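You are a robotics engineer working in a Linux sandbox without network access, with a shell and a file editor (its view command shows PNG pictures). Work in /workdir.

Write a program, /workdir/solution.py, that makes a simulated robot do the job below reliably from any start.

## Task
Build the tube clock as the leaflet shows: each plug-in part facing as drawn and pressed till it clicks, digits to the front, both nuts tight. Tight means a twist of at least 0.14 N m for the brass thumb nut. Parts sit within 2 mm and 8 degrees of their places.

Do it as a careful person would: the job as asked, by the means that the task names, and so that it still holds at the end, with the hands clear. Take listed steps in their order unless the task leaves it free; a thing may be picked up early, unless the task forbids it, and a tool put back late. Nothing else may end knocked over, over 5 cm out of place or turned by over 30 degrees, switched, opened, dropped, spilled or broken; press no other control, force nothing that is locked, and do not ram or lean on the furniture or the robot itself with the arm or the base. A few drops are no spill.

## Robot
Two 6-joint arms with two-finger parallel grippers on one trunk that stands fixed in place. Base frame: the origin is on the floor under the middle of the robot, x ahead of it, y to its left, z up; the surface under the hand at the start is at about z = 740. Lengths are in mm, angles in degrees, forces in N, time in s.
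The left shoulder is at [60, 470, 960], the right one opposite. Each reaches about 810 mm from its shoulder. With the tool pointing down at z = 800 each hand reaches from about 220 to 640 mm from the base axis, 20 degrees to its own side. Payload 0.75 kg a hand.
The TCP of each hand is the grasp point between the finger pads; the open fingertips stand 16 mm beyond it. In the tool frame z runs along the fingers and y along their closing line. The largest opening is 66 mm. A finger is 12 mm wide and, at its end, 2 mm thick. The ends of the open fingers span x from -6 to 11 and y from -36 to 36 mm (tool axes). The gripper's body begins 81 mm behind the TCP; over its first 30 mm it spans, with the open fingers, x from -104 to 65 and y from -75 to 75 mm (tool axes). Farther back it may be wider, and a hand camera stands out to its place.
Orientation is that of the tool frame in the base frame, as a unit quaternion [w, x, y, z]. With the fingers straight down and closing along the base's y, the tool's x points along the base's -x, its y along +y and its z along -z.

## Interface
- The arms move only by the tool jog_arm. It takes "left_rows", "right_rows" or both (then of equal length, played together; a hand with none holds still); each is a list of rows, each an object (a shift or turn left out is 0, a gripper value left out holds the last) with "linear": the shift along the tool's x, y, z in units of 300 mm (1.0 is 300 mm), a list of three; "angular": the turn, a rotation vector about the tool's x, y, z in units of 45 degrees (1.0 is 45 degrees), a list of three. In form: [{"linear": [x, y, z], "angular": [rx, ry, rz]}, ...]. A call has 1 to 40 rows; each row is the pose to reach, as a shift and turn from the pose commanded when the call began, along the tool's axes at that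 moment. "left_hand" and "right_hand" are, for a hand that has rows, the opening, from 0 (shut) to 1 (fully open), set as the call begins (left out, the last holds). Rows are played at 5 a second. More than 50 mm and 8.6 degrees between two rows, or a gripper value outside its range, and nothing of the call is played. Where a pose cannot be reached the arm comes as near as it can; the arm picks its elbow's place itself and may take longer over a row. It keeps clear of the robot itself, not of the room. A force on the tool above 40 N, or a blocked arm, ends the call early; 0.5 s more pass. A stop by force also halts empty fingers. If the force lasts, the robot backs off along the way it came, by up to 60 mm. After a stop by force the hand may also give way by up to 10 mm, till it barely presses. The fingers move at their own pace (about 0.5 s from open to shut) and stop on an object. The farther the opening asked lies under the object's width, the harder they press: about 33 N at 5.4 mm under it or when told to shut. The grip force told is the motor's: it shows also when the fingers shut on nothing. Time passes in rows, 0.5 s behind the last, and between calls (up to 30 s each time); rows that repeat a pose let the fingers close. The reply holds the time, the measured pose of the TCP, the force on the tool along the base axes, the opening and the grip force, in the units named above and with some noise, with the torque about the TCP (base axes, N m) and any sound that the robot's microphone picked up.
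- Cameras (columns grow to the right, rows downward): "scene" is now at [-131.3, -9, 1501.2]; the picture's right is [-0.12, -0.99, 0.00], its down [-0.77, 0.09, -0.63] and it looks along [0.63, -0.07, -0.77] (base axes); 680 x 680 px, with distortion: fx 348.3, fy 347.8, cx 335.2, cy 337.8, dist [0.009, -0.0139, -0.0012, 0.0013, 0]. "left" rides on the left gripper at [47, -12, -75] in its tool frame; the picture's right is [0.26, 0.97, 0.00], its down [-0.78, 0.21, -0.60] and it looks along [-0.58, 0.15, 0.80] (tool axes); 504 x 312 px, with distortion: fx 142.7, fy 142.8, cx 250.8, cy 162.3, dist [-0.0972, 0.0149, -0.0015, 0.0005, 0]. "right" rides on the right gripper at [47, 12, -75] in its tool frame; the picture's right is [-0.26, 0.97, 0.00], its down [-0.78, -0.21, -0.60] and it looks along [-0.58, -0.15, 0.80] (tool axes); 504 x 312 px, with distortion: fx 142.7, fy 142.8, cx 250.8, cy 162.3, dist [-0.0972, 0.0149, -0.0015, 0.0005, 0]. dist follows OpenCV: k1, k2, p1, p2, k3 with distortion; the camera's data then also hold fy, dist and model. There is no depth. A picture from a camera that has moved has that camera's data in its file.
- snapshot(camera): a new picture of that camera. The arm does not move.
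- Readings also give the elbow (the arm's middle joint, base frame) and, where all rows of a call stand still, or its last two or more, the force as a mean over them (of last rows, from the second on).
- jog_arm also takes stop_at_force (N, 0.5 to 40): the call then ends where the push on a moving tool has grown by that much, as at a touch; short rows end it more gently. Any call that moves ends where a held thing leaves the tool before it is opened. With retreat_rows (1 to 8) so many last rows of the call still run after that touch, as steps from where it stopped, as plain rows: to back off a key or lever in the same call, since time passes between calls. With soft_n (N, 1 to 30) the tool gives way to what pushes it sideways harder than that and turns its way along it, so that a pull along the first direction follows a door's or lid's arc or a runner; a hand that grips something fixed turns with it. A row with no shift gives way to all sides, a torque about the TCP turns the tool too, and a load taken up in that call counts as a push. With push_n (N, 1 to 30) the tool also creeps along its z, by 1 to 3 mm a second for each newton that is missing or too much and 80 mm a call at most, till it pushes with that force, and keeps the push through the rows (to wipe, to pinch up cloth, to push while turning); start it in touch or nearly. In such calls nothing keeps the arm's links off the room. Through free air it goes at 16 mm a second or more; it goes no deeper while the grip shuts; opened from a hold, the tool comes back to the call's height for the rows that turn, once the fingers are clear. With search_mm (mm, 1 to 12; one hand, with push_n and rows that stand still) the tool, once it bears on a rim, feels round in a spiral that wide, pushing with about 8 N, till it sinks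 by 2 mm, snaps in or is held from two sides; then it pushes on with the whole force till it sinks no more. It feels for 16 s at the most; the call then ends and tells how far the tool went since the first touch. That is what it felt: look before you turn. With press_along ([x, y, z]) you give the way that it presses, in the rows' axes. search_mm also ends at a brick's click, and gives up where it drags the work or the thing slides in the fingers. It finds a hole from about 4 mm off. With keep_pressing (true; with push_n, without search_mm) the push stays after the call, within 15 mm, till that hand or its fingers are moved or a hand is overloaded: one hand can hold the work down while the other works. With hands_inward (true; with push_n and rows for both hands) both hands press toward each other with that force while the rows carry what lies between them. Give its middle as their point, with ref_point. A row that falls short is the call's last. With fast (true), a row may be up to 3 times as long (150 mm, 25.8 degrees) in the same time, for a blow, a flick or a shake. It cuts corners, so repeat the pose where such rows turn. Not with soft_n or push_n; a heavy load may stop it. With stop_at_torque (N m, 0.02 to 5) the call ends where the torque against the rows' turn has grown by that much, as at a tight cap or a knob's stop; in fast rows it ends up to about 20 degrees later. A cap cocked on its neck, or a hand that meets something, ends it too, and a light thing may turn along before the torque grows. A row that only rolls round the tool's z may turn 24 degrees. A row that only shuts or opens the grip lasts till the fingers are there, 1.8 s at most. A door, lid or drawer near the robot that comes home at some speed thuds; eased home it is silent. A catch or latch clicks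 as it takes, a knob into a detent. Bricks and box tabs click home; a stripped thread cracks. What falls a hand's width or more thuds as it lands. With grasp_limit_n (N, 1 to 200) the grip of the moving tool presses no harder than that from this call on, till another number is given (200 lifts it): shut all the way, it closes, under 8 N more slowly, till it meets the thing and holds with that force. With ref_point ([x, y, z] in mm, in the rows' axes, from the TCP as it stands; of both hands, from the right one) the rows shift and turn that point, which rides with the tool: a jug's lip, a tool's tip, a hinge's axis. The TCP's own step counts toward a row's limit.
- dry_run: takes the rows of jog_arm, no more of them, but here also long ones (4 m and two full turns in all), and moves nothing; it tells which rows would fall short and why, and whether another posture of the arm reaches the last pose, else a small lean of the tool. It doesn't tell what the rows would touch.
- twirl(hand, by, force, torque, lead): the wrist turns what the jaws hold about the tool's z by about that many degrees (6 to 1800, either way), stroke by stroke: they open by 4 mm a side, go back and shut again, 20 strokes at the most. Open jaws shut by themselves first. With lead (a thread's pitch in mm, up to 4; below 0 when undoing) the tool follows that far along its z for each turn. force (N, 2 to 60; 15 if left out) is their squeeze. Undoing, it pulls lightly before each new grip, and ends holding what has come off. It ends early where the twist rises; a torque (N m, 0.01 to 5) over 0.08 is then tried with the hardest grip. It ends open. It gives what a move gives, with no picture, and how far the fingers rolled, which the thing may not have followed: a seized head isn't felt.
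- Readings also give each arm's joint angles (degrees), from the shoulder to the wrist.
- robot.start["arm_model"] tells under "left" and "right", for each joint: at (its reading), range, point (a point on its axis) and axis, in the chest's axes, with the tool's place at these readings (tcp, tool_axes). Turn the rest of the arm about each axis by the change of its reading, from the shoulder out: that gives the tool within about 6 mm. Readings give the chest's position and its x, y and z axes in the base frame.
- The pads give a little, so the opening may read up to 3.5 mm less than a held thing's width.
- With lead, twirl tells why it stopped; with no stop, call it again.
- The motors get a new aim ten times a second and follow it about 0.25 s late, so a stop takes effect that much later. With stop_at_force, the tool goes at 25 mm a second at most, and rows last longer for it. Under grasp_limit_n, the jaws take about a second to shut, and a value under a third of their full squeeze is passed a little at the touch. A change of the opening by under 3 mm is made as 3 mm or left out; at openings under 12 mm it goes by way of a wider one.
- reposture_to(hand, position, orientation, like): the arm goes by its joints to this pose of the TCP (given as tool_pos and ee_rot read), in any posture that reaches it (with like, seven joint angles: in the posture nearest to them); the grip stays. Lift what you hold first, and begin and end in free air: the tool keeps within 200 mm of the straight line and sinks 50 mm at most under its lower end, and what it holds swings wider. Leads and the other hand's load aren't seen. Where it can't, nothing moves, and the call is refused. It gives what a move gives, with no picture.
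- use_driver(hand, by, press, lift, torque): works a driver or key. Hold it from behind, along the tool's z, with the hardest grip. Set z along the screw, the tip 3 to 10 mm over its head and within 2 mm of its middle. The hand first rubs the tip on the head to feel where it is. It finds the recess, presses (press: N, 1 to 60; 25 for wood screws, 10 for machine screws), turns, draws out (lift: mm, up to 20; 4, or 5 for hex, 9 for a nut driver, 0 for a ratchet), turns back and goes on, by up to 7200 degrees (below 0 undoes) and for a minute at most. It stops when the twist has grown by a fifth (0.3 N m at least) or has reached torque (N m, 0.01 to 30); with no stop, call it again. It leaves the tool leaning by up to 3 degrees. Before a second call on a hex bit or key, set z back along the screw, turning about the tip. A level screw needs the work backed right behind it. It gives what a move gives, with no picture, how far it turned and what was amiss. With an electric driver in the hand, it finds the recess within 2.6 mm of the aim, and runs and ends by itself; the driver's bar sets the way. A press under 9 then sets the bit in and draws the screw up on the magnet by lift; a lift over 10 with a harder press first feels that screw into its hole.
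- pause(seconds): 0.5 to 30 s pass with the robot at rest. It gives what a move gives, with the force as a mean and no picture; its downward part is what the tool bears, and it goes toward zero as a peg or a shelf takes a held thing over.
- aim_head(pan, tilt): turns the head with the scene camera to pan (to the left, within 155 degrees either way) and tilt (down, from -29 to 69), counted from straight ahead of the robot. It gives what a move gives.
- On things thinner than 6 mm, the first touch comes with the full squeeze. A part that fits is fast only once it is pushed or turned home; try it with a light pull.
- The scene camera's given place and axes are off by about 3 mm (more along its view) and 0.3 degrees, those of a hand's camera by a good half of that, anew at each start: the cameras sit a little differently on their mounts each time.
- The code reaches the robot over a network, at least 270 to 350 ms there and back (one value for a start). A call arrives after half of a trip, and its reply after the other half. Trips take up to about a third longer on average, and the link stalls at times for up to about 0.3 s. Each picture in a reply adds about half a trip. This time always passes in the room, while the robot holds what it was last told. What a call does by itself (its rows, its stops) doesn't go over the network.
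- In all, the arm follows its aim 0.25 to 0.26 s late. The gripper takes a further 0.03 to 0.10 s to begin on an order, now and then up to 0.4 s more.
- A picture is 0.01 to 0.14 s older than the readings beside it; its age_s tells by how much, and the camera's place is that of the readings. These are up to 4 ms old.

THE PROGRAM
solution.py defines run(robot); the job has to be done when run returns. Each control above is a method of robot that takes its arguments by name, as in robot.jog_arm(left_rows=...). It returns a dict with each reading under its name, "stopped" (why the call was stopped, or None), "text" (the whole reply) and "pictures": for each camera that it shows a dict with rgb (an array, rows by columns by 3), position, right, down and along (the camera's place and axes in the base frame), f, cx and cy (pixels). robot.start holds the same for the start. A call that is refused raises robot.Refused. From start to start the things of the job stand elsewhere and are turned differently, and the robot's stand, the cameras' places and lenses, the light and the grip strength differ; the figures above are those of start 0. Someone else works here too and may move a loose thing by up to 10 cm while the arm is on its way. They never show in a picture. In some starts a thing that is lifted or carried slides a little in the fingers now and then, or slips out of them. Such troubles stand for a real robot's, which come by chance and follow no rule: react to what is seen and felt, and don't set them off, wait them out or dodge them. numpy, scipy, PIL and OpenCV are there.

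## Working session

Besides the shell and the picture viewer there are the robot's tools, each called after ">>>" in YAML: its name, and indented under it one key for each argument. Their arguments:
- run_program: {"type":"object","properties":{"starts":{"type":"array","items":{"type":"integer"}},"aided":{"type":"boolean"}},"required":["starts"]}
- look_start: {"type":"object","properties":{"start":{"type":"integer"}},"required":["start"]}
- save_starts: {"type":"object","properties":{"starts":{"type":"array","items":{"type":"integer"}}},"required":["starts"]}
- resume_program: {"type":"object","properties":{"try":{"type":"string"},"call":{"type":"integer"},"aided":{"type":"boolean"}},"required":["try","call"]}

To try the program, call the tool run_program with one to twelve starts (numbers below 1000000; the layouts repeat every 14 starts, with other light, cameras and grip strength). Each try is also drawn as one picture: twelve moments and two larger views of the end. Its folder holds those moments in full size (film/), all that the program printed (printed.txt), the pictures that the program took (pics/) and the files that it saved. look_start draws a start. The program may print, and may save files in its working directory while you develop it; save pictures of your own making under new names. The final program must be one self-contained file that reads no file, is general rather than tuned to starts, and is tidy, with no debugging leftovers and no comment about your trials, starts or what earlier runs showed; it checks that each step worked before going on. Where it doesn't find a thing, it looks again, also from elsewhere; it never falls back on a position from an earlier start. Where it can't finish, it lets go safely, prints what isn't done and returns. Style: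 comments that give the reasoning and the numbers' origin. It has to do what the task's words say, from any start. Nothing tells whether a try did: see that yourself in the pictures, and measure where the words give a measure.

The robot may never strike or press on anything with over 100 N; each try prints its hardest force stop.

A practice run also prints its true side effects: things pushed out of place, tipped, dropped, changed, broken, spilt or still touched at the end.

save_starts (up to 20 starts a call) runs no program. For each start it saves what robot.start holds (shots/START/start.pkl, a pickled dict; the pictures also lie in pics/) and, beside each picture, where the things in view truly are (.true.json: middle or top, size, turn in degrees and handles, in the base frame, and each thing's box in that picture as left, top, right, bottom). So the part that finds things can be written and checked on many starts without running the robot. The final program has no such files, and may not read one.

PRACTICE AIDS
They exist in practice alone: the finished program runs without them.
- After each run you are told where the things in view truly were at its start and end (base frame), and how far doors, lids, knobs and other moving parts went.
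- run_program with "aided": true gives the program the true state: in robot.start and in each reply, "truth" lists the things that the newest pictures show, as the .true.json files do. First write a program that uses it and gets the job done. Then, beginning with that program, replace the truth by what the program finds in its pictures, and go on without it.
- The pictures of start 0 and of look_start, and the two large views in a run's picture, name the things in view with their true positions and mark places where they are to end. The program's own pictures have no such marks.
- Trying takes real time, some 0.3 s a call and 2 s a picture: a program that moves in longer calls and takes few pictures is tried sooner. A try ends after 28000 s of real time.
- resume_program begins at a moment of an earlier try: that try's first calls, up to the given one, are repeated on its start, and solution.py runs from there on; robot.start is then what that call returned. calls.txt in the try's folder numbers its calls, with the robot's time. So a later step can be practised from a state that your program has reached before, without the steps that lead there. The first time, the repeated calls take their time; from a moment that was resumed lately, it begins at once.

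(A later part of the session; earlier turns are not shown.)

```bash
cd /workdir && cat src/50_arm.py src/55_room.py
```

```text
# ----------------------------------------------------------------------------
# The arms.
# ----------------------------------------------------------------------------

# Link lengths as robot.start["arm_model"] gives them.
UPPER_ARM, FOREARM, HAND = np.array([59.55, 0.0, 300.0]), 300.0, 199.7
TOOL_DOWN = np.diag([-1.0, 1.0, -1.0])
WIDEST = 66.0
# The joints' ranges from the same model, less a few degrees; the wrist is kept bent, off its singular line.
LOWEST, HIGHEST = np.array([-120.0, -60, 14, -110, 6, -170]), np.array([120.0, 68, 150, 110, 122, 170])
# Friction: a joint stays put until its order leads by SLACK degrees, and then stops within SCATTER.
SLACK = np.array([0.11, 0.8, 0.32, 0.2, 0.12, 0.12])
SCATTER = np.array([0.06, 0.07, 0.11, 0.1, 0.14, 0.14])
# N m for each degree by which an order leads its joint, from force readings against a fixed stop.
STIFFNESS = np.array([1.6, 4.6, 4.0, 1.0, 2.1, 0.25])
SHOULDER, WRIST = np.eye(6)[[1, 5]]


def quaternion_axes(quaternion):
    w, x, y, z = quaternion
    return Rotation.from_quat([x, y, z, w]).as_matrix()


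def heading_vector(heading):
    return turn(Z * heading)[:, 0]


def heading_of(vector):
    return float(np.degrees(np.arctan2(vector[1], vector[0])))


def pointing(heading, lean=0.0, toward=None):
    """Tool axes with the camera on the near side as one looks along heading, and the fingers
    leaning from straight down toward that heading or another one."""
    way = heading_vector(heading if toward is None else toward)
    return turn(np.cross(way, Z) * lean) @ turn(Z * heading) @ TOOL_DOWN


def camera_pose(picture):
    left, _, right = np.linalg.svd(np.stack([picture["right"], picture["down"], picture["along"]], 1))
    return pose(picture["position"], left @ right)


class Kinematics:
    """An arm's six joints, counted about the base's z or y when all stand at 0."""

    def __init__(self, shoulder):
        self.shoulder = np.asarray(shoulder, float)

    def chain(self, joints):
        """The tool's pose and its Jacobian (mm and degrees for a degree)."""
        axes, place, lines = np.eye(3), self.shoulder, []
        for angle, axis, link in zip(joints, (Z, Y, Y, Z, Y, Z), (0 * Z, UPPER_ARM, FOREARM * Z, 0 * Z, 0 * Z, HAND * Z)):
            lines.append((axes @ axis, place))
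            axes = axes @ turn(axis * angle)
            place = place + axes @ link
        directions, points = np.array(lines).transpose(1, 0, 2)
        return pose(place, axes), np.c_[np.radians(np.cross(directions, place - points)), directions].T

    def forward(self, joints):
        return self.chain(joints)[0]

    def inverse(self, tool):
        """The joints for a pose with the elbow up and the wrist bent down, or None beyond reach."""
        wrist = tool[:3, 3] - HAND * tool[:3, 2] - self.shoulder
        out, far, upper = np.hypot(*wrist[:2]), norm(wrist), norm(UPPER_ARM)
        cosine = (upper ** 2 + far ** 2 - FOREARM ** 2) / (2 * upper * far)
        if abs(cosine) >= 1:
            return None
        waist = np.degrees(np.arctan2(wrist[1], wrist[0]))
        first = np.arctan2(out, wrist[2]) - np.arccos(cosine)
        second = np.degrees(np.arctan2(out - upper * np.sin(first), wrist[2] - upper * np.cos(first)))
        shoulder = np.degrees(first - np.arctan2(UPPER_ARM[0], UPPER_ARM[2]))
        rest = (turn(Z * waist) @ turn(Y * second)).T @ tool[:3, :3]
        roll, bend, spin = np.degrees([np.arctan2(rest[1, 2], rest[0, 2]), np.arccos(np.clip(rest[2, 2], -1, 1)),
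                                       np.arctan2(rest[2, 1], -rest[2, 0])])
        return np.array([waist, shoulder, second - shoulder, roll, bend, spin])


class Arm(Kinematics):
    """An arm with its camera.  Poses are those of the real fingers, not the ones that the motors tell."""

    def __init__(self, link, side):
        start = link.robot.start
        super().__init__(np.add(start["chest position"], start["arm_model"][side]["point"][1]))
        self.link, self.side = link, side
        self.signs = np.ones(6) if side == "right" else np.array([-1.0, 1, 1, -1, 1, -1])
        self.offsets, self.stand, self.bend = np.zeros(6), np.zeros(3), np.eye(4)
        self.read(start)
        self.order = self.joints.copy()
        self.sag, self.slack = np.zeros(6), SLACK.copy()
        self.unsure = np.array([np.diag([0.3, 0.2 * slack]) ** 2 for slack in SLACK])
        self.lens = Lens(start["pictures"][side])
        self.told_mount = inv(self.forward(self.joints)) @ camera_pose(start["pictures"][side])
        self.mount = self.told_mount.copy()
        self.brightest = np.zeros((self.lens.height, self.lens.width), np.float32)
        self.views, self.parked = [], False
        # What the hand holds and by which grip, its pose in the tool's frame now and when it was taken,
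        # whether it has met anything since, and whether the robot has told of its loss.
        self.held = self.grasp = self.hold = self.taken = None
        self.pushed = self.emptied = False
        link.arms.append(self)

    def read(self, reply):
        """The joint readings are rounded to 0.1 degrees, a millimetre at the tool; the pose sharpens them."""
        joints = np.delete(reply[self.side + "_joint angles"], 2) * self.signs
        told = pose(reply[self.side + "_tool_pos"], quaternion_axes(reply[self.side + "_ee_rot"]))
        tool, jacobian = self.chain(joints)
        weights = 1 / np.array([0.1, 0.1, 0.1, 0.05, 0.05, 0.05])
        rows = np.vstack([jacobian * weights[:, None], np.eye(6) / 0.04])
        self.joints = joints + np.linalg.lstsq(rows, np.r_[gap(told, tool) * weights, np.zeros(6)], rcond=None)[0]
        self.force = np.array(reply[self.side + "_wrist_force"], float)
        self.torque = np.array(reply[self.side + "_torque"], float)
        self.opening = float(reply[self.side + "_opening"])

    def tool_at(self, joints):
        return shifted(self.forward(joints + self.offsets), self.stand) @ self.bend

    @property
    def tool(self):
        return self.tool_at(self.joints)

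    def solve(self, tool):
        joints = self.inverse(shifted(tool, -self.stand) @ inv(self.bend))
        return None if joints is None else joints - self.offsets

    def joints_for(self, tool):
        joints = self.solve(tool)
        if joints is None:
            raise Trouble(f"a pose is beyond the {self.side} arm's reach")
        return joints

    def leeway(self, tool):
        """By how many degrees the joints stay inside their ranges at this pose; below 0 it is out of reach."""
        joints = self.solve(tool)
        return -90.0 if joints is None else float(np.minimum(joints - LOWEST, HIGHEST - joints).min())

    def outward(self, point):
        return heading_of(point - self.shoulder)

    def play(self, orders, **options):
        """Sends a list of joint orders as rows.  Gives the last reply."""
        steps, last, self.parked = [], self.order, False
        for order in orders:
            step = gap(self.forward(order), self.forward(last))
            count = int(max(norm(step[:3]) / 44, norm(step[3:]) / 7.8)) + 1
            steps += [last + (order - last) * (k + 1) / count for k in range(count)]
            last = order
        for first in range(0, len(steps), 40):
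            part, back = steps[first:first + 40], inv(self.forward(self.order))
            moves = [back @ self.forward(order) for order in part]
            rows = [{"linear": (move[:3, 3] / 300).tolist(), "angular": (turn_of(move) / 45).tolist()} for move in moves]
            reply = self.link.call("jog_arm", **{self.side + "_rows": rows}, **options)
            self.order = part[-1]
            # After a stop the robot takes the measured pose as its order.
            if reply["stopped"] or "out of reach" in reply["text"]:
                self.order = self.joints.copy()
                self.emptied = self.emptied or "left the tool" in str(reply["stopped"])
                reply["short"] = True
                break
        return reply

    def follow(self, path, hold=2, free=True, **options):
        """Takes the joints along a path, each led by its slack, and then eases them.

        Only a move through free air tells anything about sag and slack.
        """
        orders, last, way = [], self.joints, np.zeros(6)
        start = self.joints
        for joints in path:
            moving = np.abs(joints - last) > SCATTER / 2
            way = np.where(moving, np.sign(joints - last), way)
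            last = np.where(moving, joints, last)
            orders.append(joints + self.sag + way * self.slack)
        reply = self.play(orders + orders[-1:] * hold + [path[-1] + self.sag], **options)
        if free and "short" not in reply:
            self.learn(path[-1] - self.joints, way, np.abs(path[-1] - start).max())
        return reply

    def learn(self, short, way, travel):
        """A Kalman step for each joint's sag and slack, from how far it fell short."""
        for k in range(6):
            self.unsure[k] += np.diag([0.015 + 0.01 * min(travel, 30), 0.001 * min(travel, 30)]) ** 2
            if way[k]:
                effect = np.array([1.0, way[k]])
                gain = self.unsure[k] @ effect / (effect @ self.unsure[k] @ effect + SCATTER[k] ** 2)
                self.sag[k] += gain[0] * short[k]
                self.slack[k] = np.clip(self.slack[k] + gain[1] * short[k], SLACK[k] / 2, SLACK[k] * 2)
                self.unsure[k] -= np.outer(gain, effect @ self.unsure[k])

    def line(self, target, pace=30.0, first=None):
        """Joint positions along the straight way to a pose."""
        first = self.joints if first is None else first
        start, goal = self.tool_at(first), self.joints_for(target)
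        spin = goal[5] - first[5]
        step = gap(target @ pose(axes=turn(-Z * spin)), start)
        count = int(max(norm(step[:3]) / pace, norm(step[3:]) / 5, abs(spin) / 6.5)) + 1
        path = []
        for k in range(1, count):
            joints = self.solve(nudged(start, step * k / count) @ pose(axes=turn(Z * spin * k / count)))
            even = first + (goal - first) * k / count
            if joints is None or (np.minimum(joints - LOWEST, HIGHEST - joints)[:5] < 0).any():
                joints = even
            joints[5] = even[5] + wrap(joints[5] - even[5])
            path.append(joints)
        return path + [goal]

    def move(self, *targets, pace=30.0, **options):
        path = [self.joints]
        for target in targets:
            path += self.line(target, pace, path[-1])
        return self.follow(path[1:], **options)

    def settle(self, target, within=0.6, tries=4, height=0.5):
        """Moves to a pose again and again until the readings have the fingers there; height is that error's weight."""
        for _ in range(tries):
            miss = gap(target, self.tool)
            if norm(miss[:3] * (1, 1, height)) < within and norm(miss[3:]) < 0.7:
                break
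            self.move(target, pace=12)

    def lead(self, force, torque=(0, 0, 0)):
        """By how much the orders must lead the joints for the tool to exert this force and torque."""
        jacobian = self.chain(self.joints)[1]
        return (np.degrees(force) @ jacobian[:3] / 1000 + np.asarray(torque) @ jacobian[3:]) / STIFFNESS

    def press(self, force, at=(0, 0, 0), rows=6, **options):
        """Builds up a force at a point of the tool.  A plain order to go down would push sideways too, half as hard."""
        lead = self.lead(force, np.cross(self.tool[:3, :3] @ at, force) / 1000)
        lead += np.clip(lead, -self.slack, self.slack) * 0.7
        start, end = self.order, self.joints + self.sag + lead
        ramp = [start + (end - start) * (k + 1) / rows for k in range(rows)]
        return self.play(ramp + [end] * 3, **options)

    def dipped(self, joints, by):
        """The joints with the tool let down so far by the shoulder alone."""
        return joints + SHOULDER * by / -self.chain(joints)[1][2, 1]

    def dip(self, by):
        """Lets the tool down with only one joint moving, which strays half as far as a straight move does."""
        end = self.order + SHOULDER * (self.dipped(self.joints, by) + self.sag + self.slack - self.order)
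        return self.play([self.order + (end - self.order) * share for share in (0.5, 0.7, 0.85, 1, 1, 1)])

    def ease(self):
        """Takes all push off the tool, so that it does not spring aside when it comes free."""
        rest = self.joints + self.sag
        return self.play([(self.order + rest) / 2] + [rest] * 3)

    def grip(self, opening, **options):
        return self.play([self.order] * 3, **{self.side + "_hand": opening / WIDEST}, **options)

    def look(self):
        picture = self.link.call("snapshot", camera=self.side)["pictures"][self.side]
        if self.opening > WIDEST - 0.5:
            self.brightest = np.maximum(self.brightest, picture["rgb"].mean(2, dtype=np.float32))
        return Shot(picture["rgb"], self.lens, self.tool @ self.mount, finger_mask(self.lens, self.mount, self.opening))


class Link:
    def __init__(self, robot):
        self.robot, self.arms, self.heard = robot, [], ""

    def call(self, name, **arguments):
        reply = getattr(self.robot, name)(**arguments)
        self.heard += str(reply.get("heard") or "")
        if "left_tool_pos" in reply:
            for arm in self.arms:
                arm.read(reply)
        return reply


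# ----------------------------------------------------------------------------
# Keeping clear.  The hand is a cloud of points and each thing an upright box.
# ----------------------------------------------------------------------------


def box_points(low, high, spacing):
    """Points on the faces of a box."""
    lines = [np.linspace(a, b, int((b - a) / spacing) + 2) for a, b in zip(low, high)]
    grid = np.stack(np.meshgrid(*lines), -1).reshape(-1, 3)
    return grid[((grid == low) | (grid == high)).any(1)]


# The body as the robot's description gives it, drawn on to the wrist, and the camera's housing.
BODY_POINTS = np.vstack([box_points((-104, -75, -111), (65, 75, -81), 20), box_points((-50, -50, -230), (65, 50, -111), 30),
                         [(x, y, z) for x, z in ((31, -88), (47, -75), (63, -62), (77, -81)) for y in (-35, -12, 12, 35)]])
# One finger, from its 2 mm end back to the slide: the corners of its section at each depth.
FINGER_POINTS = np.array([(x, y, z) for z in (16, 12, 8, 3, -3, -10, -20, -32, -45, -60)
                          for x in np.linspace(-2 - 0.36 * (16 - z), 10 + 0.2 * (16 - z), 4)
                          for y in (0.1 * (16 - z), 2.5 + 0.44 * (16 - z))])


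def hand_points(opening):
    return np.vstack([finger_points(FINGER_POINTS, opening, 1), finger_points(FINGER_POINTS, opening, -1), BODY_POINTS])


def room_around(points, boxes):
    """The least distance from points to boxes, each the pose of its foot and a size as in Kind."""
    least = np.inf
    for frame, size in boxes:
        at = np.abs(carry(inv(frame), points) - Z * size[-1] / 2)
        out = at - (*size[:2], size[2] / 2) if len(size) == 3 else np.c_[np.hypot(*at.T[:2]) - size[0], at[:, 2] - size[1] / 2]
        least = min(least, (np.linalg.norm(np.maximum(out, 0), axis=1) + np.minimum(out.max(1), 0)).min())
    return float(least)


def raised(arm, tool, by):
    """The pose so much higher, drawn in toward the shoulder as far as the arm's reach asks."""
    for back in range(0, 200, 5):
        higher = shifted(tool, Z * by - heading_vector(arm.outward(tool[:3, 3])) * back)
        if arm.leeway(higher) > 0:
            return higher
    return tool


def travel(arm, target, boxes, load=None, margin=22.0):
    """Takes the hand to a pose by the lowest way that keeps it and its load (points in the tool's frame) clear.

    The margin is twice what the soft joints sag on a long move.
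    """
    points = hand_points(arm.opening) if load is None else np.vstack([hand_points(arm.opening), load])

    def room(tool):
        cloud = carry(tool, points)
        return min(room_around(cloud, boxes), cloud[:, 2].min() - TABLE)

    start, best = arm.tool, None
    lower = min(start[2, 3], target[2, 3])
    for rise in range(0, 281, 20):
        ends = [raised(arm, tool, max(lower + rise - tool[2, 3], 0)) for tool in (start, target)]
        least = min(room(arm.tool_at(joints)) for joints in [arm.solve(ends[0])] + arm.line(ends[1], 20, arm.solve(ends[0]))
                    if joints is not None)
        if best is None or least > best[0] + 1:
            best = least, ends
        if least > margin:
            break
    over_start, over_target = best[1]
    if norm(gap(over_start, start)) > 1:
        reply = arm.move(over_start, over_target)
    else:
        reply = arm.move(over_target)
    if norm(gap(over_target, target)) > 1 and not reply["stopped"]:
        reply = arm.move(target, pace=20)
    return reply
```

```bash
cd /workdir && cat src/60_calib.py src/70_bench.py src/75_plan.py
```

```text
def view_pose(arm, point, distance, spin=0.0, lean=0.0, toward=0.0):
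    """A tool pose that has the point in the free upper half of the hand's picture.

    spin and toward count from the line that leads out from the shoulder.  The tool leans out
    farther where the arm would not reach otherwise.
    """
    out = arm.outward(point)
    sight = np.array([-0.12, -np.sign(arm.mount[1, 3]) * 0.08, 1.0])
    for more in range(0, 60, 4):
        axes = turn(np.cross(heading_vector(out), Z) * more) @ pointing(out + spin, lean, out + toward)
        tool = pose(point - axes @ (sight * distance + arm.mount[:3, 3]), axes)
        if arm.leeway(tool) > 2:
            return tool
    return None


def calibrate(arms, anchors):
    """Finds the joints' zero errors from views of the base, which stands flat on the table.

    Each view is (joints, the base as the camera saw it, its information matrix, the number of the
    place where the base stood).  anchors holds a guess (x, y, yaw) for each place; better ones come back.
    """
    arms = [arm for arm in arms if arm.views]
    count = 14 * len(arms)
    # The robot's description allows for some degrees at the joints, and 6 mm or so in the head camera's guess.
    doubts = np.r_[np.tile([1.5, 1.5, 1.5, 3, 3, 3, 1, 1, 1, 0.2, 0.2, 0.2, 4, 4], len(arms)), np.tile([6, 6, 1], len(anchors))]
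    guess = np.r_[np.zeros(count), np.ravel(anchors)]
    floor = np.diag([0.4, 0.4, 0.4, 0.3, 0.3, 0.1]) ** 2
    views = [(arm, joints, seen, np.linalg.inv(np.linalg.cholesky(4 * np.linalg.inv(sure) + floor)), place)
             for arm in arms for joints, seen, sure, place in arm.views]

    def misses(scaled):
        values = guess + scaled * doubts
        for arm, own in zip(arms, values[:count].reshape(-1, 14)):
            arm.offsets, arm.bend, arm.stand = own[:6], pose(own[6:9], turn(own[9:12])), np.r_[own[12:], 0]
        stood = [level(x, y, TABLE, yaw) for x, y, yaw in values[count:].reshape(-1, 3)]
        return np.concatenate([white @ gap(arm.tool_at(joints) @ arm.mount @ seen, stood[place])
                               for arm, joints, seen, white, place in views] + [scaled])

    scaled = least_squares(misses, np.zeros(len(guess)), loss="soft_l1", f_scale=2, max_nfev=15).x
    misses(scaled)
    return (guess + scaled * doubts)[count:].reshape(-1, 3)


def find_blur(shot, solids, frame):
    """Cameras differ in sharpness; this keeps the blur with which the drawing fits best."""
    scores = {}
    for shot.lens.blur in (0.45, 0.55, 0.65, 0.8, 1.0, 1.25):
        match = Match(shot, solids, frame)
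        scores[shot.lens.blur] = ((match.image - match.drawn) ** 2 * match.weight[..., None]).sum() / match.weight.sum()
    shot.lens.blur = min(scores, key=scores.get)


# ----------------------------------------------------------------------------
# What is known of the bench.
# ----------------------------------------------------------------------------

# The part of the table that the arms reach, as its middle and its half sizes.
BENCH, BENCH_SPAN = np.array([515.0, -50.0, TABLE]), np.array([275.0, 470.0])
# Small parts lie on the wooden table, which ends some 400 mm to the left; the dark gap there would pass for one.
SMALL_BENCH, SMALL_SPAN = np.array([515.0, -135.0, TABLE]), np.array([275.0, 435.0])
# How far a thing that stands on the table may be from its height and from upright (mm and degrees).
ON_TABLE = (0.5, 0.1, 0.1)


def upright(frame, height):
    return level(frame[0, 3], frame[1, 3], height, yaw_of(frame))


def apart(frame, other):
    return norm(frame[:2, 3] - other[:2, 3])


class Thing:
    """A part; frame is the pose of its foot, on the base once it is mounted and else in the room."""

    snug = tight = False

    def __init__(self, kind, frame):
        self.kind, self.frame = kind, frame

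    @property
    def perched(self):
        """Whether it lies loose on the base, whose board is higher than anything else that parts rest on."""
        return self.frame[2, 3] > TABLE + BOARD - 1

    def cloud(self):
        size = self.kind.size
        return box_points((-size[0], -size[-2], 0), (size[0], size[-2], size[-1]), 15)


class Bench:
    def __init__(self, link):
        self.link, self.lens = link, Lens(link.robot.start["pictures"]["scene"])
        self.lens.blur, self.amiss = 0.6, np.zeros(3)
        self.base = self.rack = self.rest = None
        self.loose, self.mounted, self.decoys, self.clutter = [], [], [], np.zeros((0, 3))

    def wanted(self, name):
        """The places on the base that still lack this kind of part."""
        return [level(*place) for place in dict(STEPS)[name]
                if not any(thing.kind.name == name and apart(thing.frame, pose(place)) < 5 for thing in self.mounted)]

    def of_kind(self, name):
        return [thing for thing in self.loose if thing.kind.name == name]

    def racked(self):
        return [tube for tube in self.of_kind("tube") if not tube.perched]

    def clock(self):
        """The model of the base with what is on it."""
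        return BASE + [solid.moved(*thing.frame[:3, 3]) for thing in self.mounted for solid in thing.kind.solids]

    def stock(self):
        """The model of the rack with the tubes that are left in it."""
        return RACK + [solid.moved(*(inv(self.rack) @ tube.frame)[:3, 3]) for tube in self.racked() for solid in TUBE_SKETCH]

    def boxes(self, but=None):
        """All that the hands must keep clear of."""
        boxes = [(thing.frame, thing.kind.size) for thing in self.loose if thing is not but]
        if self.base is not None and (but is None or but.kind.name != "base"):
            boxes += [(self.base, KINDS["base"].size)] + [(self.base @ level(x, RING_Y, 0), (12, RING_TOP)) for x in RINGS]
            boxes += [(self.base @ level(side * STUD_X, STUD_Y, 0), (2.5, STUD)) for side in (1, -1)]
            boxes += [(self.base @ thing.frame, thing.kind.size) for thing in self.mounted if thing is not but]
        if self.rest is not None and (but is None or but.kind.name != "plate"):
            boxes.append((self.rest, (85, 30, 12)))
        return boxes + ([] if self.rack is None else [(self.rack, KINDS["rack"].size)])

    def picture(self):
        picture = self.link.call("snapshot", camera="scene")["pictures"]["scene"]
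        return Shot(picture["rgb"], self.lens, shifted(camera_pose(picture), self.amiss))

    def mend(self, by):
        """Corrects all that the head camera has told by a shift that the hands have found."""
        self.amiss, self.clutter = self.amiss + by, self.clutter + by
        for thing in self.loose:
            thing.frame = shifted(thing.frame, by)
        self.rack, self.rest = (None if frame is None else shifted(frame, by) for frame in (self.rack, self.rest))

    def find_large(self, shot, kind, solids, sketch=None):
        """The pose at which a large thing fits a picture best, if it fits well."""
        best = 0.3, None
        for score, frame in search(shot, kind, BENCH, BENCH_SPAN, 3, sketch):
            match = fit(shot, solids, frame, (20, 20, *ON_TABLE, 10), (2, 1, 0), judged=0)
            if score * match.score > best[0] and match.shown > 0.5:
                best = score * match.score, upright(match.frame, frame[2, 3])
        return best[1]

    def find_again(self, shot, kind, solids, frame):
        """Looks where a large thing stood before it looks everywhere."""
        if frame is not None:
            match = fit(shot, solids, upright(frame, TABLE), (10, 10, *ON_TABLE, 5), (2, 1, 0), judged=0)
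            if match.score > 0.55:
                return upright(match.frame, TABLE)
        return self.find_large(shot, kind, solids, None if solids is kind.solids else solids)

    def move_base(self, base):
        """What lies loose on the base goes with it."""
        for thing in self.loose:
            if thing.perched:
                thing.frame = base @ inv(self.base) @ thing.frame
        self.base = base

    def move_rack(self, rack):
        """The rack looks the same half a turn round; its tubes go with it the shorter way."""
        if rack[:2, 0] @ self.rack[:2, 0] < 0:
            rack = rack @ level(0, 0, 0, 180)
        for tube in self.racked():
            tube.frame = rack @ inv(self.rack) @ tube.frame
        self.rack = rack

    def find_base(self, shot):
        base = self.find_again(shot, KINDS["base"], self.clock() if self.mounted else BASE, self.base)
        if base is not None:
            self.move_base(base)
        return base is not None

    def find_rack(self, shot):
        if self.rack is None:
            rack = self.rack = self.find_large(shot, KINDS["rack"], FULL_RACK)
            if rack is not None:
                self.loose += [Thing(KINDS["tube"], rack @ level(x, y, RACK_FLOOR)) for x, y in HOLES]
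        else:
            rack = self.find_again(shot, KINDS["rack"], self.stock(), self.rack)
            if rack is not None:
                self.move_rack(rack)
        return rack is not None

    def find_plate(self, shot):
        plate = self.find_large(shot, KINDS["plate"], RESTING_PLATE)
        if plate is not None:
            self.loose.append(Thing(KINDS["plate"], plate))
            self.rest = upright(plate, TABLE)

    def find_small(self, shot, middle, span):
        """Hands the specks out to the kinds of part still missing, the best fits first."""
        kinds = [KINDS[name] for name, _ in STEPS[:-1] if name != "plate" and self.missing(name)]
        offers = [(score, kind, frame) for kind in kinds for score, frame in search(shot, kind, middle, span, 6)]
        for score, kind, frame in sorted(offers, key=first_of, reverse=True):
            taken = self.loose + [thing for thing in self.decoys if thing.kind is kind]
            if score > 0.55 and self.missing(kind.name) and all(apart(frame, thing.frame) > 14 for thing in taken):
                self.loose.append(Thing(kind, frame))

    def missing(self, name):
        return len(self.of_kind(name)) < len(self.wanted(name))

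    def bare(self, shot):
        """A picture without the large things that have been found."""
        shot = shot.without(shot.cover(self.clock(), self.base, 1))
        if self.rack is not None:
            shot = shot.without(shot.cover(self.stock(), self.rack, 1))
        for plate in self.of_kind("plate"):
            shot = shot.without(shot.cover([Solid((0, 0, 108, 29), -12, 3, "gold")], plate.frame, 1))
        return shot

    def survey(self, shot):
        """Takes stock anew in a picture of the whole bench, whose base has been found."""
        self.loose = [thing for thing in self.loose if thing.kind.name == "tube" or thing.perched]
        self.find_rack(shot.without(shot.cover(self.clock(), self.base, 1)))
        if self.missing("plate"):
            self.find_plate(self.bare(shot))
        shot = self.bare(shot)
        self.clutter = specks(shot, BENCH, BENCH_SPAN)
        self.find_small(shot, SMALL_BENCH, SMALL_SPAN)


# ----------------------------------------------------------------------------
# Choosing a grip: one that an arm can reach and has room for, both where the
# thing lies and where it is to go.
# ----------------------------------------------------------------------------

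# The outline of a finger's pad, from 35 mm up round the tip and back.
PAD = np.vstack([np.linspace(a, b, 40) for a, b in (((-14.6, 0, -18), (-2, 0, 16)), ((-2, 0, 16), (10, 0, 16)),
                                                    ((10, 0, 16), (17, 0, -18)))])
TIP = np.array([4.0, 0.0, 16.0])
# Leaning to the camera's side, the hand clears the table up to 45 degrees; the other way its long side dips early.
LEANS = (0, 5, 10, 15, 20, 25, 30, 35, 40, 45, -5, -10, -15, -20)
ALL_ROUND = np.arange(0, 360, 15)
# How high above a part's foot the fingertips end.  A module sinks 2 mm into its socket before it needs a push, and
# its board ends at 7 mm: held at 3 mm it has 4 mm in the pads.
TIP_HEIGHTS = {"chip": 3.0, "red module": 3.2, "blue module": 3.2, "buzzer": 4.8, "sleeve": 8.0, "nut": 2.5, "tube": 45.0}
DEEP_GRIPS = ("sleeve", "tube", "plate")


class Grip:
    """The tool's pose in a thing's frame, with its lowest point at low and the pads centred on point below top."""

    def __init__(self, point, axes, low, top, width, gape, cost):
        pad = PAD @ axes.T
        lift = low - pad[:, 2].min()
        touching = pad[pad[:, 2] + lift < top]
        self.tool = pose((*(point - (touching.min(0) + touching.max(0))[:2] / 2), lift), axes)
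        self.pivot = np.array([*point, (max(low, 0) + top) / 2])
        self.low, self.width, self.opening, self.cost = low, width, min(width + gape, WIDEST), cost


def grips(thing, rough=False):
    """The ways to hold a thing; rough ones only serve to bring it nearer."""
    kind = thing.kind
    if kind.name == "base":
        # The base is wider than the hand opens.  The notch between its two middle rings is near its centre.
        return [Grip((0, RING_Y), pointing(heading, lean), BOARD + 3, RING_TOP, 19, 15, 0.5 * abs(lean))
                for heading in (0, 180) for lean in LEANS if abs(lean) <= 20]
    if kind.name == "plate":
        # The fingers go into two holes and take the web between them; a finger fits a hole up to 34 degrees of lean.
        return [Grip((x, RING_Y), pointing(heading, lean) @ turn(X * roll), -4, 3, width, 18,
                     0.003 * x * x + 0.15 * abs(lean) + 0.5 * abs(roll))
                for x, width in ((0, 5), (30.5, 14), (-30.5, 14), (61, 5), (-61, 5)) for heading in (90, 270)
                for lean in (0, 8, 15, 20, 25, 30, 34, -8, -15) for roll in (0, 6, -6, 12, -12)]
    low, top = TIP_HEIGHTS[kind.name], min(kind.size[-1], 62)
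    if len(kind.size) == 2:
        sides = [(heading, kind.size[0], 0) for heading in ALL_ROUND]
    elif rough:
        # A light part turns square to the pads when they meet it a little askew.
        sides = [(90 * k + askew, kind.size[1 - k % 2], askew) for k in range(4) for askew in (0, 8, -8, 15, -15)]
    else:
        sides = [(0, kind.size[1], 0), (180, kind.size[1], 0)]
    steepest = 45 if rough else 15 if kind.name in PLUGS else 25
    # On the base the rings leave no room for a wide opening.
    gape = 8 if thing.perched else 14
    return [Grip((0, 0), pointing(heading, lean), min(low, 2.5) if rough and low < 10 else low, top, 2 * half, gape,
                 0.15 * abs(lean) + 0.1 * max(-lean, 0) + 0.3 * abs(askew) + 0.5 * max(lean - 40, 0))
            for heading, half, askew in sides for lean in LEANS if lean <= steepest]


def reach_cost(arm, tool, lift=0.0):
    """Counts against a pose near the end of a joint's range, where the arm is stretched and least exact."""
    joints = arm.solve(tool)
    if joints is None or (lift and arm.leeway(shifted(tool, Z * lift)) < 0):
        return np.inf
    leeway = np.minimum(joints - LOWEST, HIGHEST - joints).min()
    return np.inf if leeway < 0 else 0.3 * max(14 - leeway, 0) + 0.01 * abs(joints[5])


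def room_cost(tool, opening, boxes, least=1.5):
    """Counts against a pose with little room round the hand."""
    cloud = carry(tool, hand_points(opening))
    body = cloud[-len(BODY_POINTS):]
    room = min(room_around(cloud, boxes), room_around(body, boxes) - 5, body[:, 2].min() - TABLE - 5)
    # The leaflets stand along the far edge of the mats, 690 mm out, and lean back by some 20 degrees.
    beyond = (body[:, 0] - 690 - 0.35 * (body[:, 2] - TABLE)).max()
    return np.inf if room < least else 1.5 * max(6 - room, 0) + 0.2 * max(beyond + 15, 0)


def plan(arms, thing, goals, boxes, rough=False, lift=25.0):
    """The best (arm, grip, goal) to take a thing to one of the goals, each (cost, pose); None if there is none."""
    offers = []
    for arm in arms:
        starts = [(grip.cost + reach_cost(arm, thing.frame @ grip.tool, 15), grip) for grip in grips(thing, rough)]
        for cost, grip in sorted(starts, key=lambda start: start[0]):
            if cost < np.inf:
                offers.append((cost, arm, grip))
    best = np.inf, None
    for cost, arm, grip in sorted(offers, key=lambda offer: offer[0]):
        if cost > best[0]:
            break
        start = thing.frame @ grip.tool
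        cost += room_cost(start, grip.opening, boxes)
        if cost > best[0] or cost == np.inf:
            continue
        spin = arm.solve(start)[5]
        ends = [(extra + reach_cost(arm, goal @ grip.tool, lift), goal) for extra, goal in goals if cost + extra < best[0]]
        for more, goal in sorted(ends, key=lambda end: end[0]):
            if cost + more >= best[0]:
                break
            more += 0.01 * abs(arm.solve(goal @ grip.tool)[5] - spin) + room_cost(goal @ grip.tool, grip.width + 7, boxes, 0.5)
            if cost + more < best[0]:
                best = cost + more, (arm, grip, goal)
    return best[1]
```

```bash
cd /workdir && cat src/80_looking.py
```

```text
# ----------------------------------------------------------------------------
# Looking about: with the head, and closely with the hands.
# ----------------------------------------------------------------------------

# Views for calibration as (distance, spin, lean, toward); between them they work every joint.
VIEWS = [(230, 0, 0, 0), (190, 60, 0, 0), (180, 100, 25, 100), (170, 0, 30, 0), (180, -100, 25, -100),
         (170, -40, 25, 70), (170, 40, 25, -70)]
# Six patches that cover the bench; from 300 mm a hand's camera shows one whole, and sharper than the head's does.
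PATCHES, PATCH_SPAN = [np.array([x, y, TABLE]) for x in (380, 650) for y in (-425, -135, 155)], np.array([145, 155])


class Looking:
    def __init__(self, robot):
        self.link = Link(robot)
        self.arms = [Arm(self.link, side) for side in ("left", "right")]
        self.bench = Bench(self.link)
        self.anchors, self.head = [], tuple(robot.start["head pan, tilt"])

    def other(self, arm):
        return self.arms[arm is self.arms[0]]

    def nearest(self, frame):
        return min(self.arms, key=lambda arm: apart(frame, pose(arm.shoulder)))

    def ready(self):
        return [arm for arm in self.arms if len(arm.views) >= 4]

    def go(self, arm, target):
        """Moves a hand and its load through free air."""
        if self.other(arm).held is None:
            self.park(self.other(arm))
        self.fly(arm, target)

    def fly(self, arm, target):
        thing = arm.held
        load = None if thing is None else carry(arm.hold, thing.cloud())
        reply = travel(arm, target, self.bench.boxes(thing), load)
        self.check_hold(arm)
        if reply["stopped"]:
            raise Trouble(f"the {arm.side} arm was stopped: {reply['stopped']}")

    def check_hold(self, arm):
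        """No part is under 5 mm wide, and the pads give by 3.5 mm at most."""
        if arm.held is not None and (arm.opening < 1.2 or arm.emptied):
            name, arm.held = arm.held.kind.name, None
            raise Trouble(f"the {name} is no longer in the hand")

    def park(self, arm):
        """Puts a hand beside the bench, out of the other's way and out of the head camera's view."""
        if not arm.parked:
            self.fly(arm, pose((300, np.sign(arm.shoulder[1]) * 430, 960), pointing(0)))
            arm.parked = True

    def head_pictures(self):
        """Pictures of the bench with the hands out of the way; for a second and third the head turns aside."""
        for arm in self.arms:
            self.park(arm)
        yield self.bench.picture()
        for aside in (-15, 15):
            self.link.call("aim_head", pan=self.head[0] + aside, tilt=self.head[1] - 5)
            shot = self.bench.picture()
            self.link.call("aim_head", pan=self.head[0], tilt=self.head[1])
            yield shot

    def hand_pictures(self):
        """Pictures of the bench patch by patch, each with its patch; they also show what is hidden from the head."""
        for patch in PATCHES:
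            arm = self.nearest(pose(patch))
            tool = view_pose(arm, patch, 300)
            if tool is not None:
                arm.grip(WIDEST)
                self.go(arm, tool)
                yield arm.look(), patch

    def survey(self):
        bench = self.bench
        for shot in self.head_pictures():
            if bench.find_base(shot):
                return bench.survey(shot)
        if not any(bench.find_base(shot) for shot, _ in self.hand_pictures()):
            raise Trouble("the base is not in sight")
        bench.survey(next(self.head_pictures()))

    def hunt(self, name):
        """Looks for a kind of part that the last survey lacks, first with the head and then with the hands."""
        bench = self.bench

        def shows(shot, middle, span):
            if name == "tube":
                bench.find_rack(shot)
            elif name == "plate":
                bench.find_plate(bench.bare(shot))
            else:
                bench.find_small(bench.bare(shot), middle, span)
            return bool(bench.of_kind(name))

        if not (any(shows(shot, SMALL_BENCH, SMALL_SPAN) for shot in self.head_pictures())
                or any(shows(shot, patch, PATCH_SPAN) for shot, patch in self.hand_pictures())):
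            # One of the things that were put by as look-alikes may have been the right one.
            bench.decoys.clear()
            raise Trouble(f"no {name} is in sight")

    def learn_arm(self, arm, views):
        """Looks at the base from several sides, to learn how far the arm's readings are off."""
        bench = self.bench
        arm.grip(WIDEST)
        for distance, spin, lean, toward in views:
            for farther in range(0, 121, 20):
                tool = view_pose(arm, carry(bench.base, 15 * Z), distance + farther, spin, lean, toward)
                # Before calibration the hand may be 20 mm from where it is read.
                if tool is not None and room_around(carry(tool, hand_points(WIDEST)), bench.boxes()) > 35:
                    break
            else:
                continue
            self.go(arm, tool)
            shot = arm.look()
            match = fit(shot, BASE, slide(shot, BASE, bench.base, 30, 1.5)[1], (10, 10, 10, 5, 5, 5), (3, 1.5, 0.7, 0), rounds=5)
            if match.score < 0.75:
                continue
            if not arm.views:
                find_blur(shot, BASE, match.frame)
            arm.views.append((arm.joints.copy(), inv(shot.camera) @ match.frame, match.sure, len(self.anchors) - 1))
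            arm.mount = find_mount(arm.lens, arm.brightest, arm.told_mount)
            places = calibrate(self.arms, self.anchors)
            bench.base = level(*places[-1, :2], TABLE, places[-1, 2])

    def learn_arms(self, *lessons):
        """Calibrates on the base where the head camera has just seen it, and then that camera on the arms."""
        bench, seen = self.bench, self.bench.base
        self.anchors.append((*seen[:2, 3], yaw_of(seen)))
        for arm, views in lessons:
            self.learn_arm(arm, views)
        bench.mend(bench.base[:3, 3] - seen[:3, 3])
        if any(arm not in self.ready() for arm, _ in lessons):
            raise Trouble("too few good views of the base")

    def past_hands(self, arm, shot):
        """A hand's picture without its load and without the other hand, where that holds on near by."""
        other = self.other(arm)
        if arm.held is not None:
            shot = shot.without(shot.cover(arm.held.kind.solids, arm.tool @ arm.hold))
        if other.held is not None:
            shot = shot.without(grow(finger_mask(shot.lens, inv(other.tool) @ shot.camera, other.opening), 2))
        return shot

    def see_base(self, arm, shot):
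        """Measures the base in a hand's picture."""
        bench, model, shot = self.bench, self.bench.clock(), self.past_hands(arm, shot)
        glass = [GLASS.moved(*thing.frame[:3, 3]) for thing in bench.mounted if thing.kind.name == "tube"]
        if glass:
            shot = shot.without(shot.cover(glass, bench.base, 1))
        known = upright(bench.base, TABLE)
        match = fit(shot, model, bench.base, (4, 4, 1.5, 0.5, 0.5, 3), (3, 1.2, 0), known)
        if match.score < 0.62:
            found = max((slide(shot, model, known @ level(0, 0, 0, yaw), 40, 1.5) for yaw in (0, 7, -7)), key=first_of)[1]
            match = max(match, fit(shot, model, found, (10, 10, 1.5, 0.5, 0.5, 8), (3, 1.5, 0.7, 0)), key=score_of)
        # Glare on the plate spoils the score, so a fit that stays where the base was needs less.
        if match.score < (0.35 if apart(match.frame, known) < 3 else 0.5) or match.shown < 0.08:
            raise Trouble("the base is not where it was")
        bench.move_base(match.frame)

    def see_rack(self, arm, shot):
        """Measures the rack in a hand's picture; its tubes go with it."""
        bench, model, shot = self.bench, self.bench.stock(), self.past_hands(arm, shot)
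        match = fit(shot, model, slide(shot, model, bench.rack, 10, 1.5)[1], (6, 6, 2, 0.4, 0.4, 3), (2, 1, 0))
        if match.score < 0.5:
            raise Trouble("the rack is not where it was")
        bench.move_rack(upright(match.frame, match.frame[2, 3]))

    def see_loose(self, arm, thing, span):
        """Measures a thing that lies within span of where it was last seen."""
        kind, shot, frame = thing.kind, arm.look(), thing.frame
        if kind.name == "base" or thing.perched:
            self.see_base(arm, shot)
        if kind.name == "base":
            thing.frame = upright(self.bench.base, TABLE)
            return
        spin = 0.01 if kind.round or kind.name == "tube" else 8
        starts, doubt = [(0, thing.frame)], (4, 4, *ON_TABLE, spin)
        if thing.perched:
            doubt = (3, 3, 1.5, 4, 4, spin)
        elif kind.name == "tube":
            shot = self.only_tube(shot, thing)
        elif kind.large:
            starts, doubt = starts + [(0, slide(shot, kind.sketch, frame, span, 1.5)[1])], (4, 4, 2, 0.3, 0.3, 8)
        else:
            # Near-square parts fit fairly well a quarter turn round, so the best of each quarter is tried in full.
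            reach, quarters = span * shot.lens.focus[0] / norm(frame[:3, 3] - shot.camera[:3, 3]), {}
            for yaw in kind.turns if span > 10 or kind.round else range(0, 360, 90):
                score, found = spot(shot, kind.solids, frame @ level(0, 0, 0, yaw), reach)
                quarters.setdefault(round(yaw / 90) % 4, []).append((0.4 * score + 0.02 * (yaw == 0), found))
            starts = [max(quarter, key=first_of) for quarter in quarters.values()]
        matches = [(bonus, fit(shot, kind.visible, start, doubt, (2, 1, 0))) for bonus, start in starts]
        match = max(matches, key=lambda entry: entry[0] + entry[1].score)[1]
        if match.score < (0.55 if thing.perched else 0.65) or match.shown < 0.3:
            self.put_by(thing)
            raise Trouble(f"the {kind.name} is not where it was")
        thing.frame = match.frame if thing.perched else upright(match.frame, (match.frame if kind.large else frame)[2, 3])

    def put_by(self, thing):
        """Notes a place where something only looked like the part."""
        if thing.kind.name != "tube" and thing in self.bench.loose:
            self.bench.loose.remove(thing)
            self.bench.decoys.append(thing)

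    def only_tube(self, shot, tube):
        """Hides the other tubes from a picture, as far as they do not stand behind this one."""
        own = shot.cover([Solid((0, 0, 7), 11, 55, "glass")], tube.frame, 0)
        for thing in self.bench.of_kind("tube"):
            if thing is not tube:
                cover = shot.cover([GLASS], thing.frame, 1)
                nearer = apart(thing.frame, shot.camera) < apart(tube.frame, shot.camera)
                shot = shot.without(cover if nearer else cover & ~own)
        return shot

    def face_tube(self, tube):
        """Measures which way a tube faces, from its stripe and its digit, till three views agree."""
        arm, yaws = self.nearest(tube.frame), []
        arm.grip(WIDEST)
        # The first view is from the robot's side; the others are from the tube's front, which tells most.
        for aside in (0, 18, -18, 0, 30, -30):
            tool = self.tube_view(arm, tube, yaw_of(tube.frame) + 90 + aside if yaws else aside)
            if tool is None:
                continue
            self.go(arm, tool)
            shot = arm.look()
            self.see_rack(arm, shot)
            shot = self.only_tube(shot, tube)
            rough = max((fit(shot, TUBE, tube.frame @ level(0, 0, 0, yaw), (1, 1, *ON_TABLE, 8), (0.5,), rounds=2, judged=0.5)
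                         for yaw in (range(-45, 46, 15) if len(yaws) > 1 else range(0, 360, 15))), key=score_of)
            match = max((fit(shot, TUBE, rough.frame @ level(0, 0, 0, yaw), (1, 1, *ON_TABLE, 15), (1, 0, 0))
                         for yaw in (0, -8, 8)), key=score_of)
            if match.score < 0.5:
                continue
            tube.frame = upright(match.frame, tube.frame[2, 3])
            yaws.append(yaw_of(match.frame))
            offsets = wrap(np.array(yaws) - yaws[-1])
            near = offsets[np.abs(offsets) < 4]
            if len(near) >= 3 or (len(near) == 2 and len(yaws) >= 4):
                tube.frame = tube.frame @ level(0, 0, 0, near.mean())
                return
        raise Trouble("no clear view of a tube")

    def tube_view(self, arm, tube, heading):
        """A pose that looks at a tube along that heading, or nearly, from as near as the other tubes allow."""
        for turned in (0, -15, 15, -30, 30, -50, 50):
            axes = pointing(heading + turned, 30)
            for distance in range(130, 200, 8):
                sight = np.array([-0.3, -np.sign(arm.mount[1, 3]) * 0.08, 0.95]) * distance
                tool = pose(carry(tube.frame, 25 * Z) - axes @ (sight + arm.mount[:3, 3]), axes)
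                if arm.leeway(tool) > 2 and room_around(carry(tool, hand_points(WIDEST)), self.bench.boxes()) > 10:
                    return tool
        return None

    def see_gripped(self, arm):
        """Measures a thing that the pads have closed on, while it still stands and its height is known."""
        shot, kind = arm.look(), arm.held.kind
        doubt = (1.5, 1.5, 0.2, 0.3, 0.3, 0.01 if kind.round else 2)
        match = fit(shot, kind.visible, arm.tool @ arm.hold, doubt, (2, 1, 0))
        if match.score > 0.6:
            arm.hold = inv(arm.tool) @ match.frame
        arm.taken, arm.pushed = arm.hold, False

    def see_held(self, arm, shot):
        """Measures how the held thing sits in the fingers.

        The pads fix it across them.  By its weight it slides down or swings; after a push it may be anywhere along them.
        """
        kind, pivot = arm.held.kind, pose(arm.grasp.pivot)
        solids = [solid.moved(*-arm.grasp.pivot) for solid in kind.visible]
        shot = Shot(shot.image, shot.lens, arm.mount, shot.hidden)
        doubt = (1.5, 1.5, 2, 2, 5, 1.5) if kind.large else (1.5 if arm.pushed else 0.4, 0.3, 2, 0.5, 3, 0.5)
        match = fit(shot, solids, arm.hold @ pivot, doubt, (2, 1, 0), arm.taken @ pivot)
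        if match.score < 0.55:
            starts = [nudged(arm.taken @ pivot, (0, 0, sunk, 0, swing, 0)) for sunk in (0, 4) for swing in (-16, -8, 0, 8, 16)]
            slid = max((fit(shot, solids, start, (1.5, 0.3, 2, 0.5, 5, 0.5), (2, 1, 0)) for start in starts), key=score_of)
            match = slid if slid.score > match.score + 0.12 else match
        hold = match.frame @ inv(pivot)
        middles = [shot.pixels(carry(frame, Z * kind.size[-1] / 2)) for frame in (hold, arm.taken)]
        if match.score > 0.55:
            # Against the busy board a small part is only good to a pixel, so less than that is no slide.
            arm.hold = hold if kind.large or norm(np.subtract(*middles)) > 1.0 else arm.taken
        return match.score

    def see_both(self, arm, holder):
        """Measures the held thing and the base or the rack in one picture, so that the arm's errors cancel."""
        self.check_hold(arm)
        shot = arm.look()
        self.see_held(arm, shot)
        (self.see_base if holder == "base" else self.see_rack)(arm, shot)

    def see_mounted(self, arm, thing):
        """Measures a part on the base.  Gives the fit's score and the part's pose there."""
        shot, kind = arm.look(), thing.kind
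        self.see_base(arm, shot)
        shot = Shot(shot.image, shot.lens, inv(self.bench.base) @ shot.camera, shot.hidden)
        match = fit(shot, kind.solids, thing.frame, (2, 2, 2, 1, 1, 0.01 if kind.round else 4), (1.5, 0.7, 0))
        return match.score, match.frame
```

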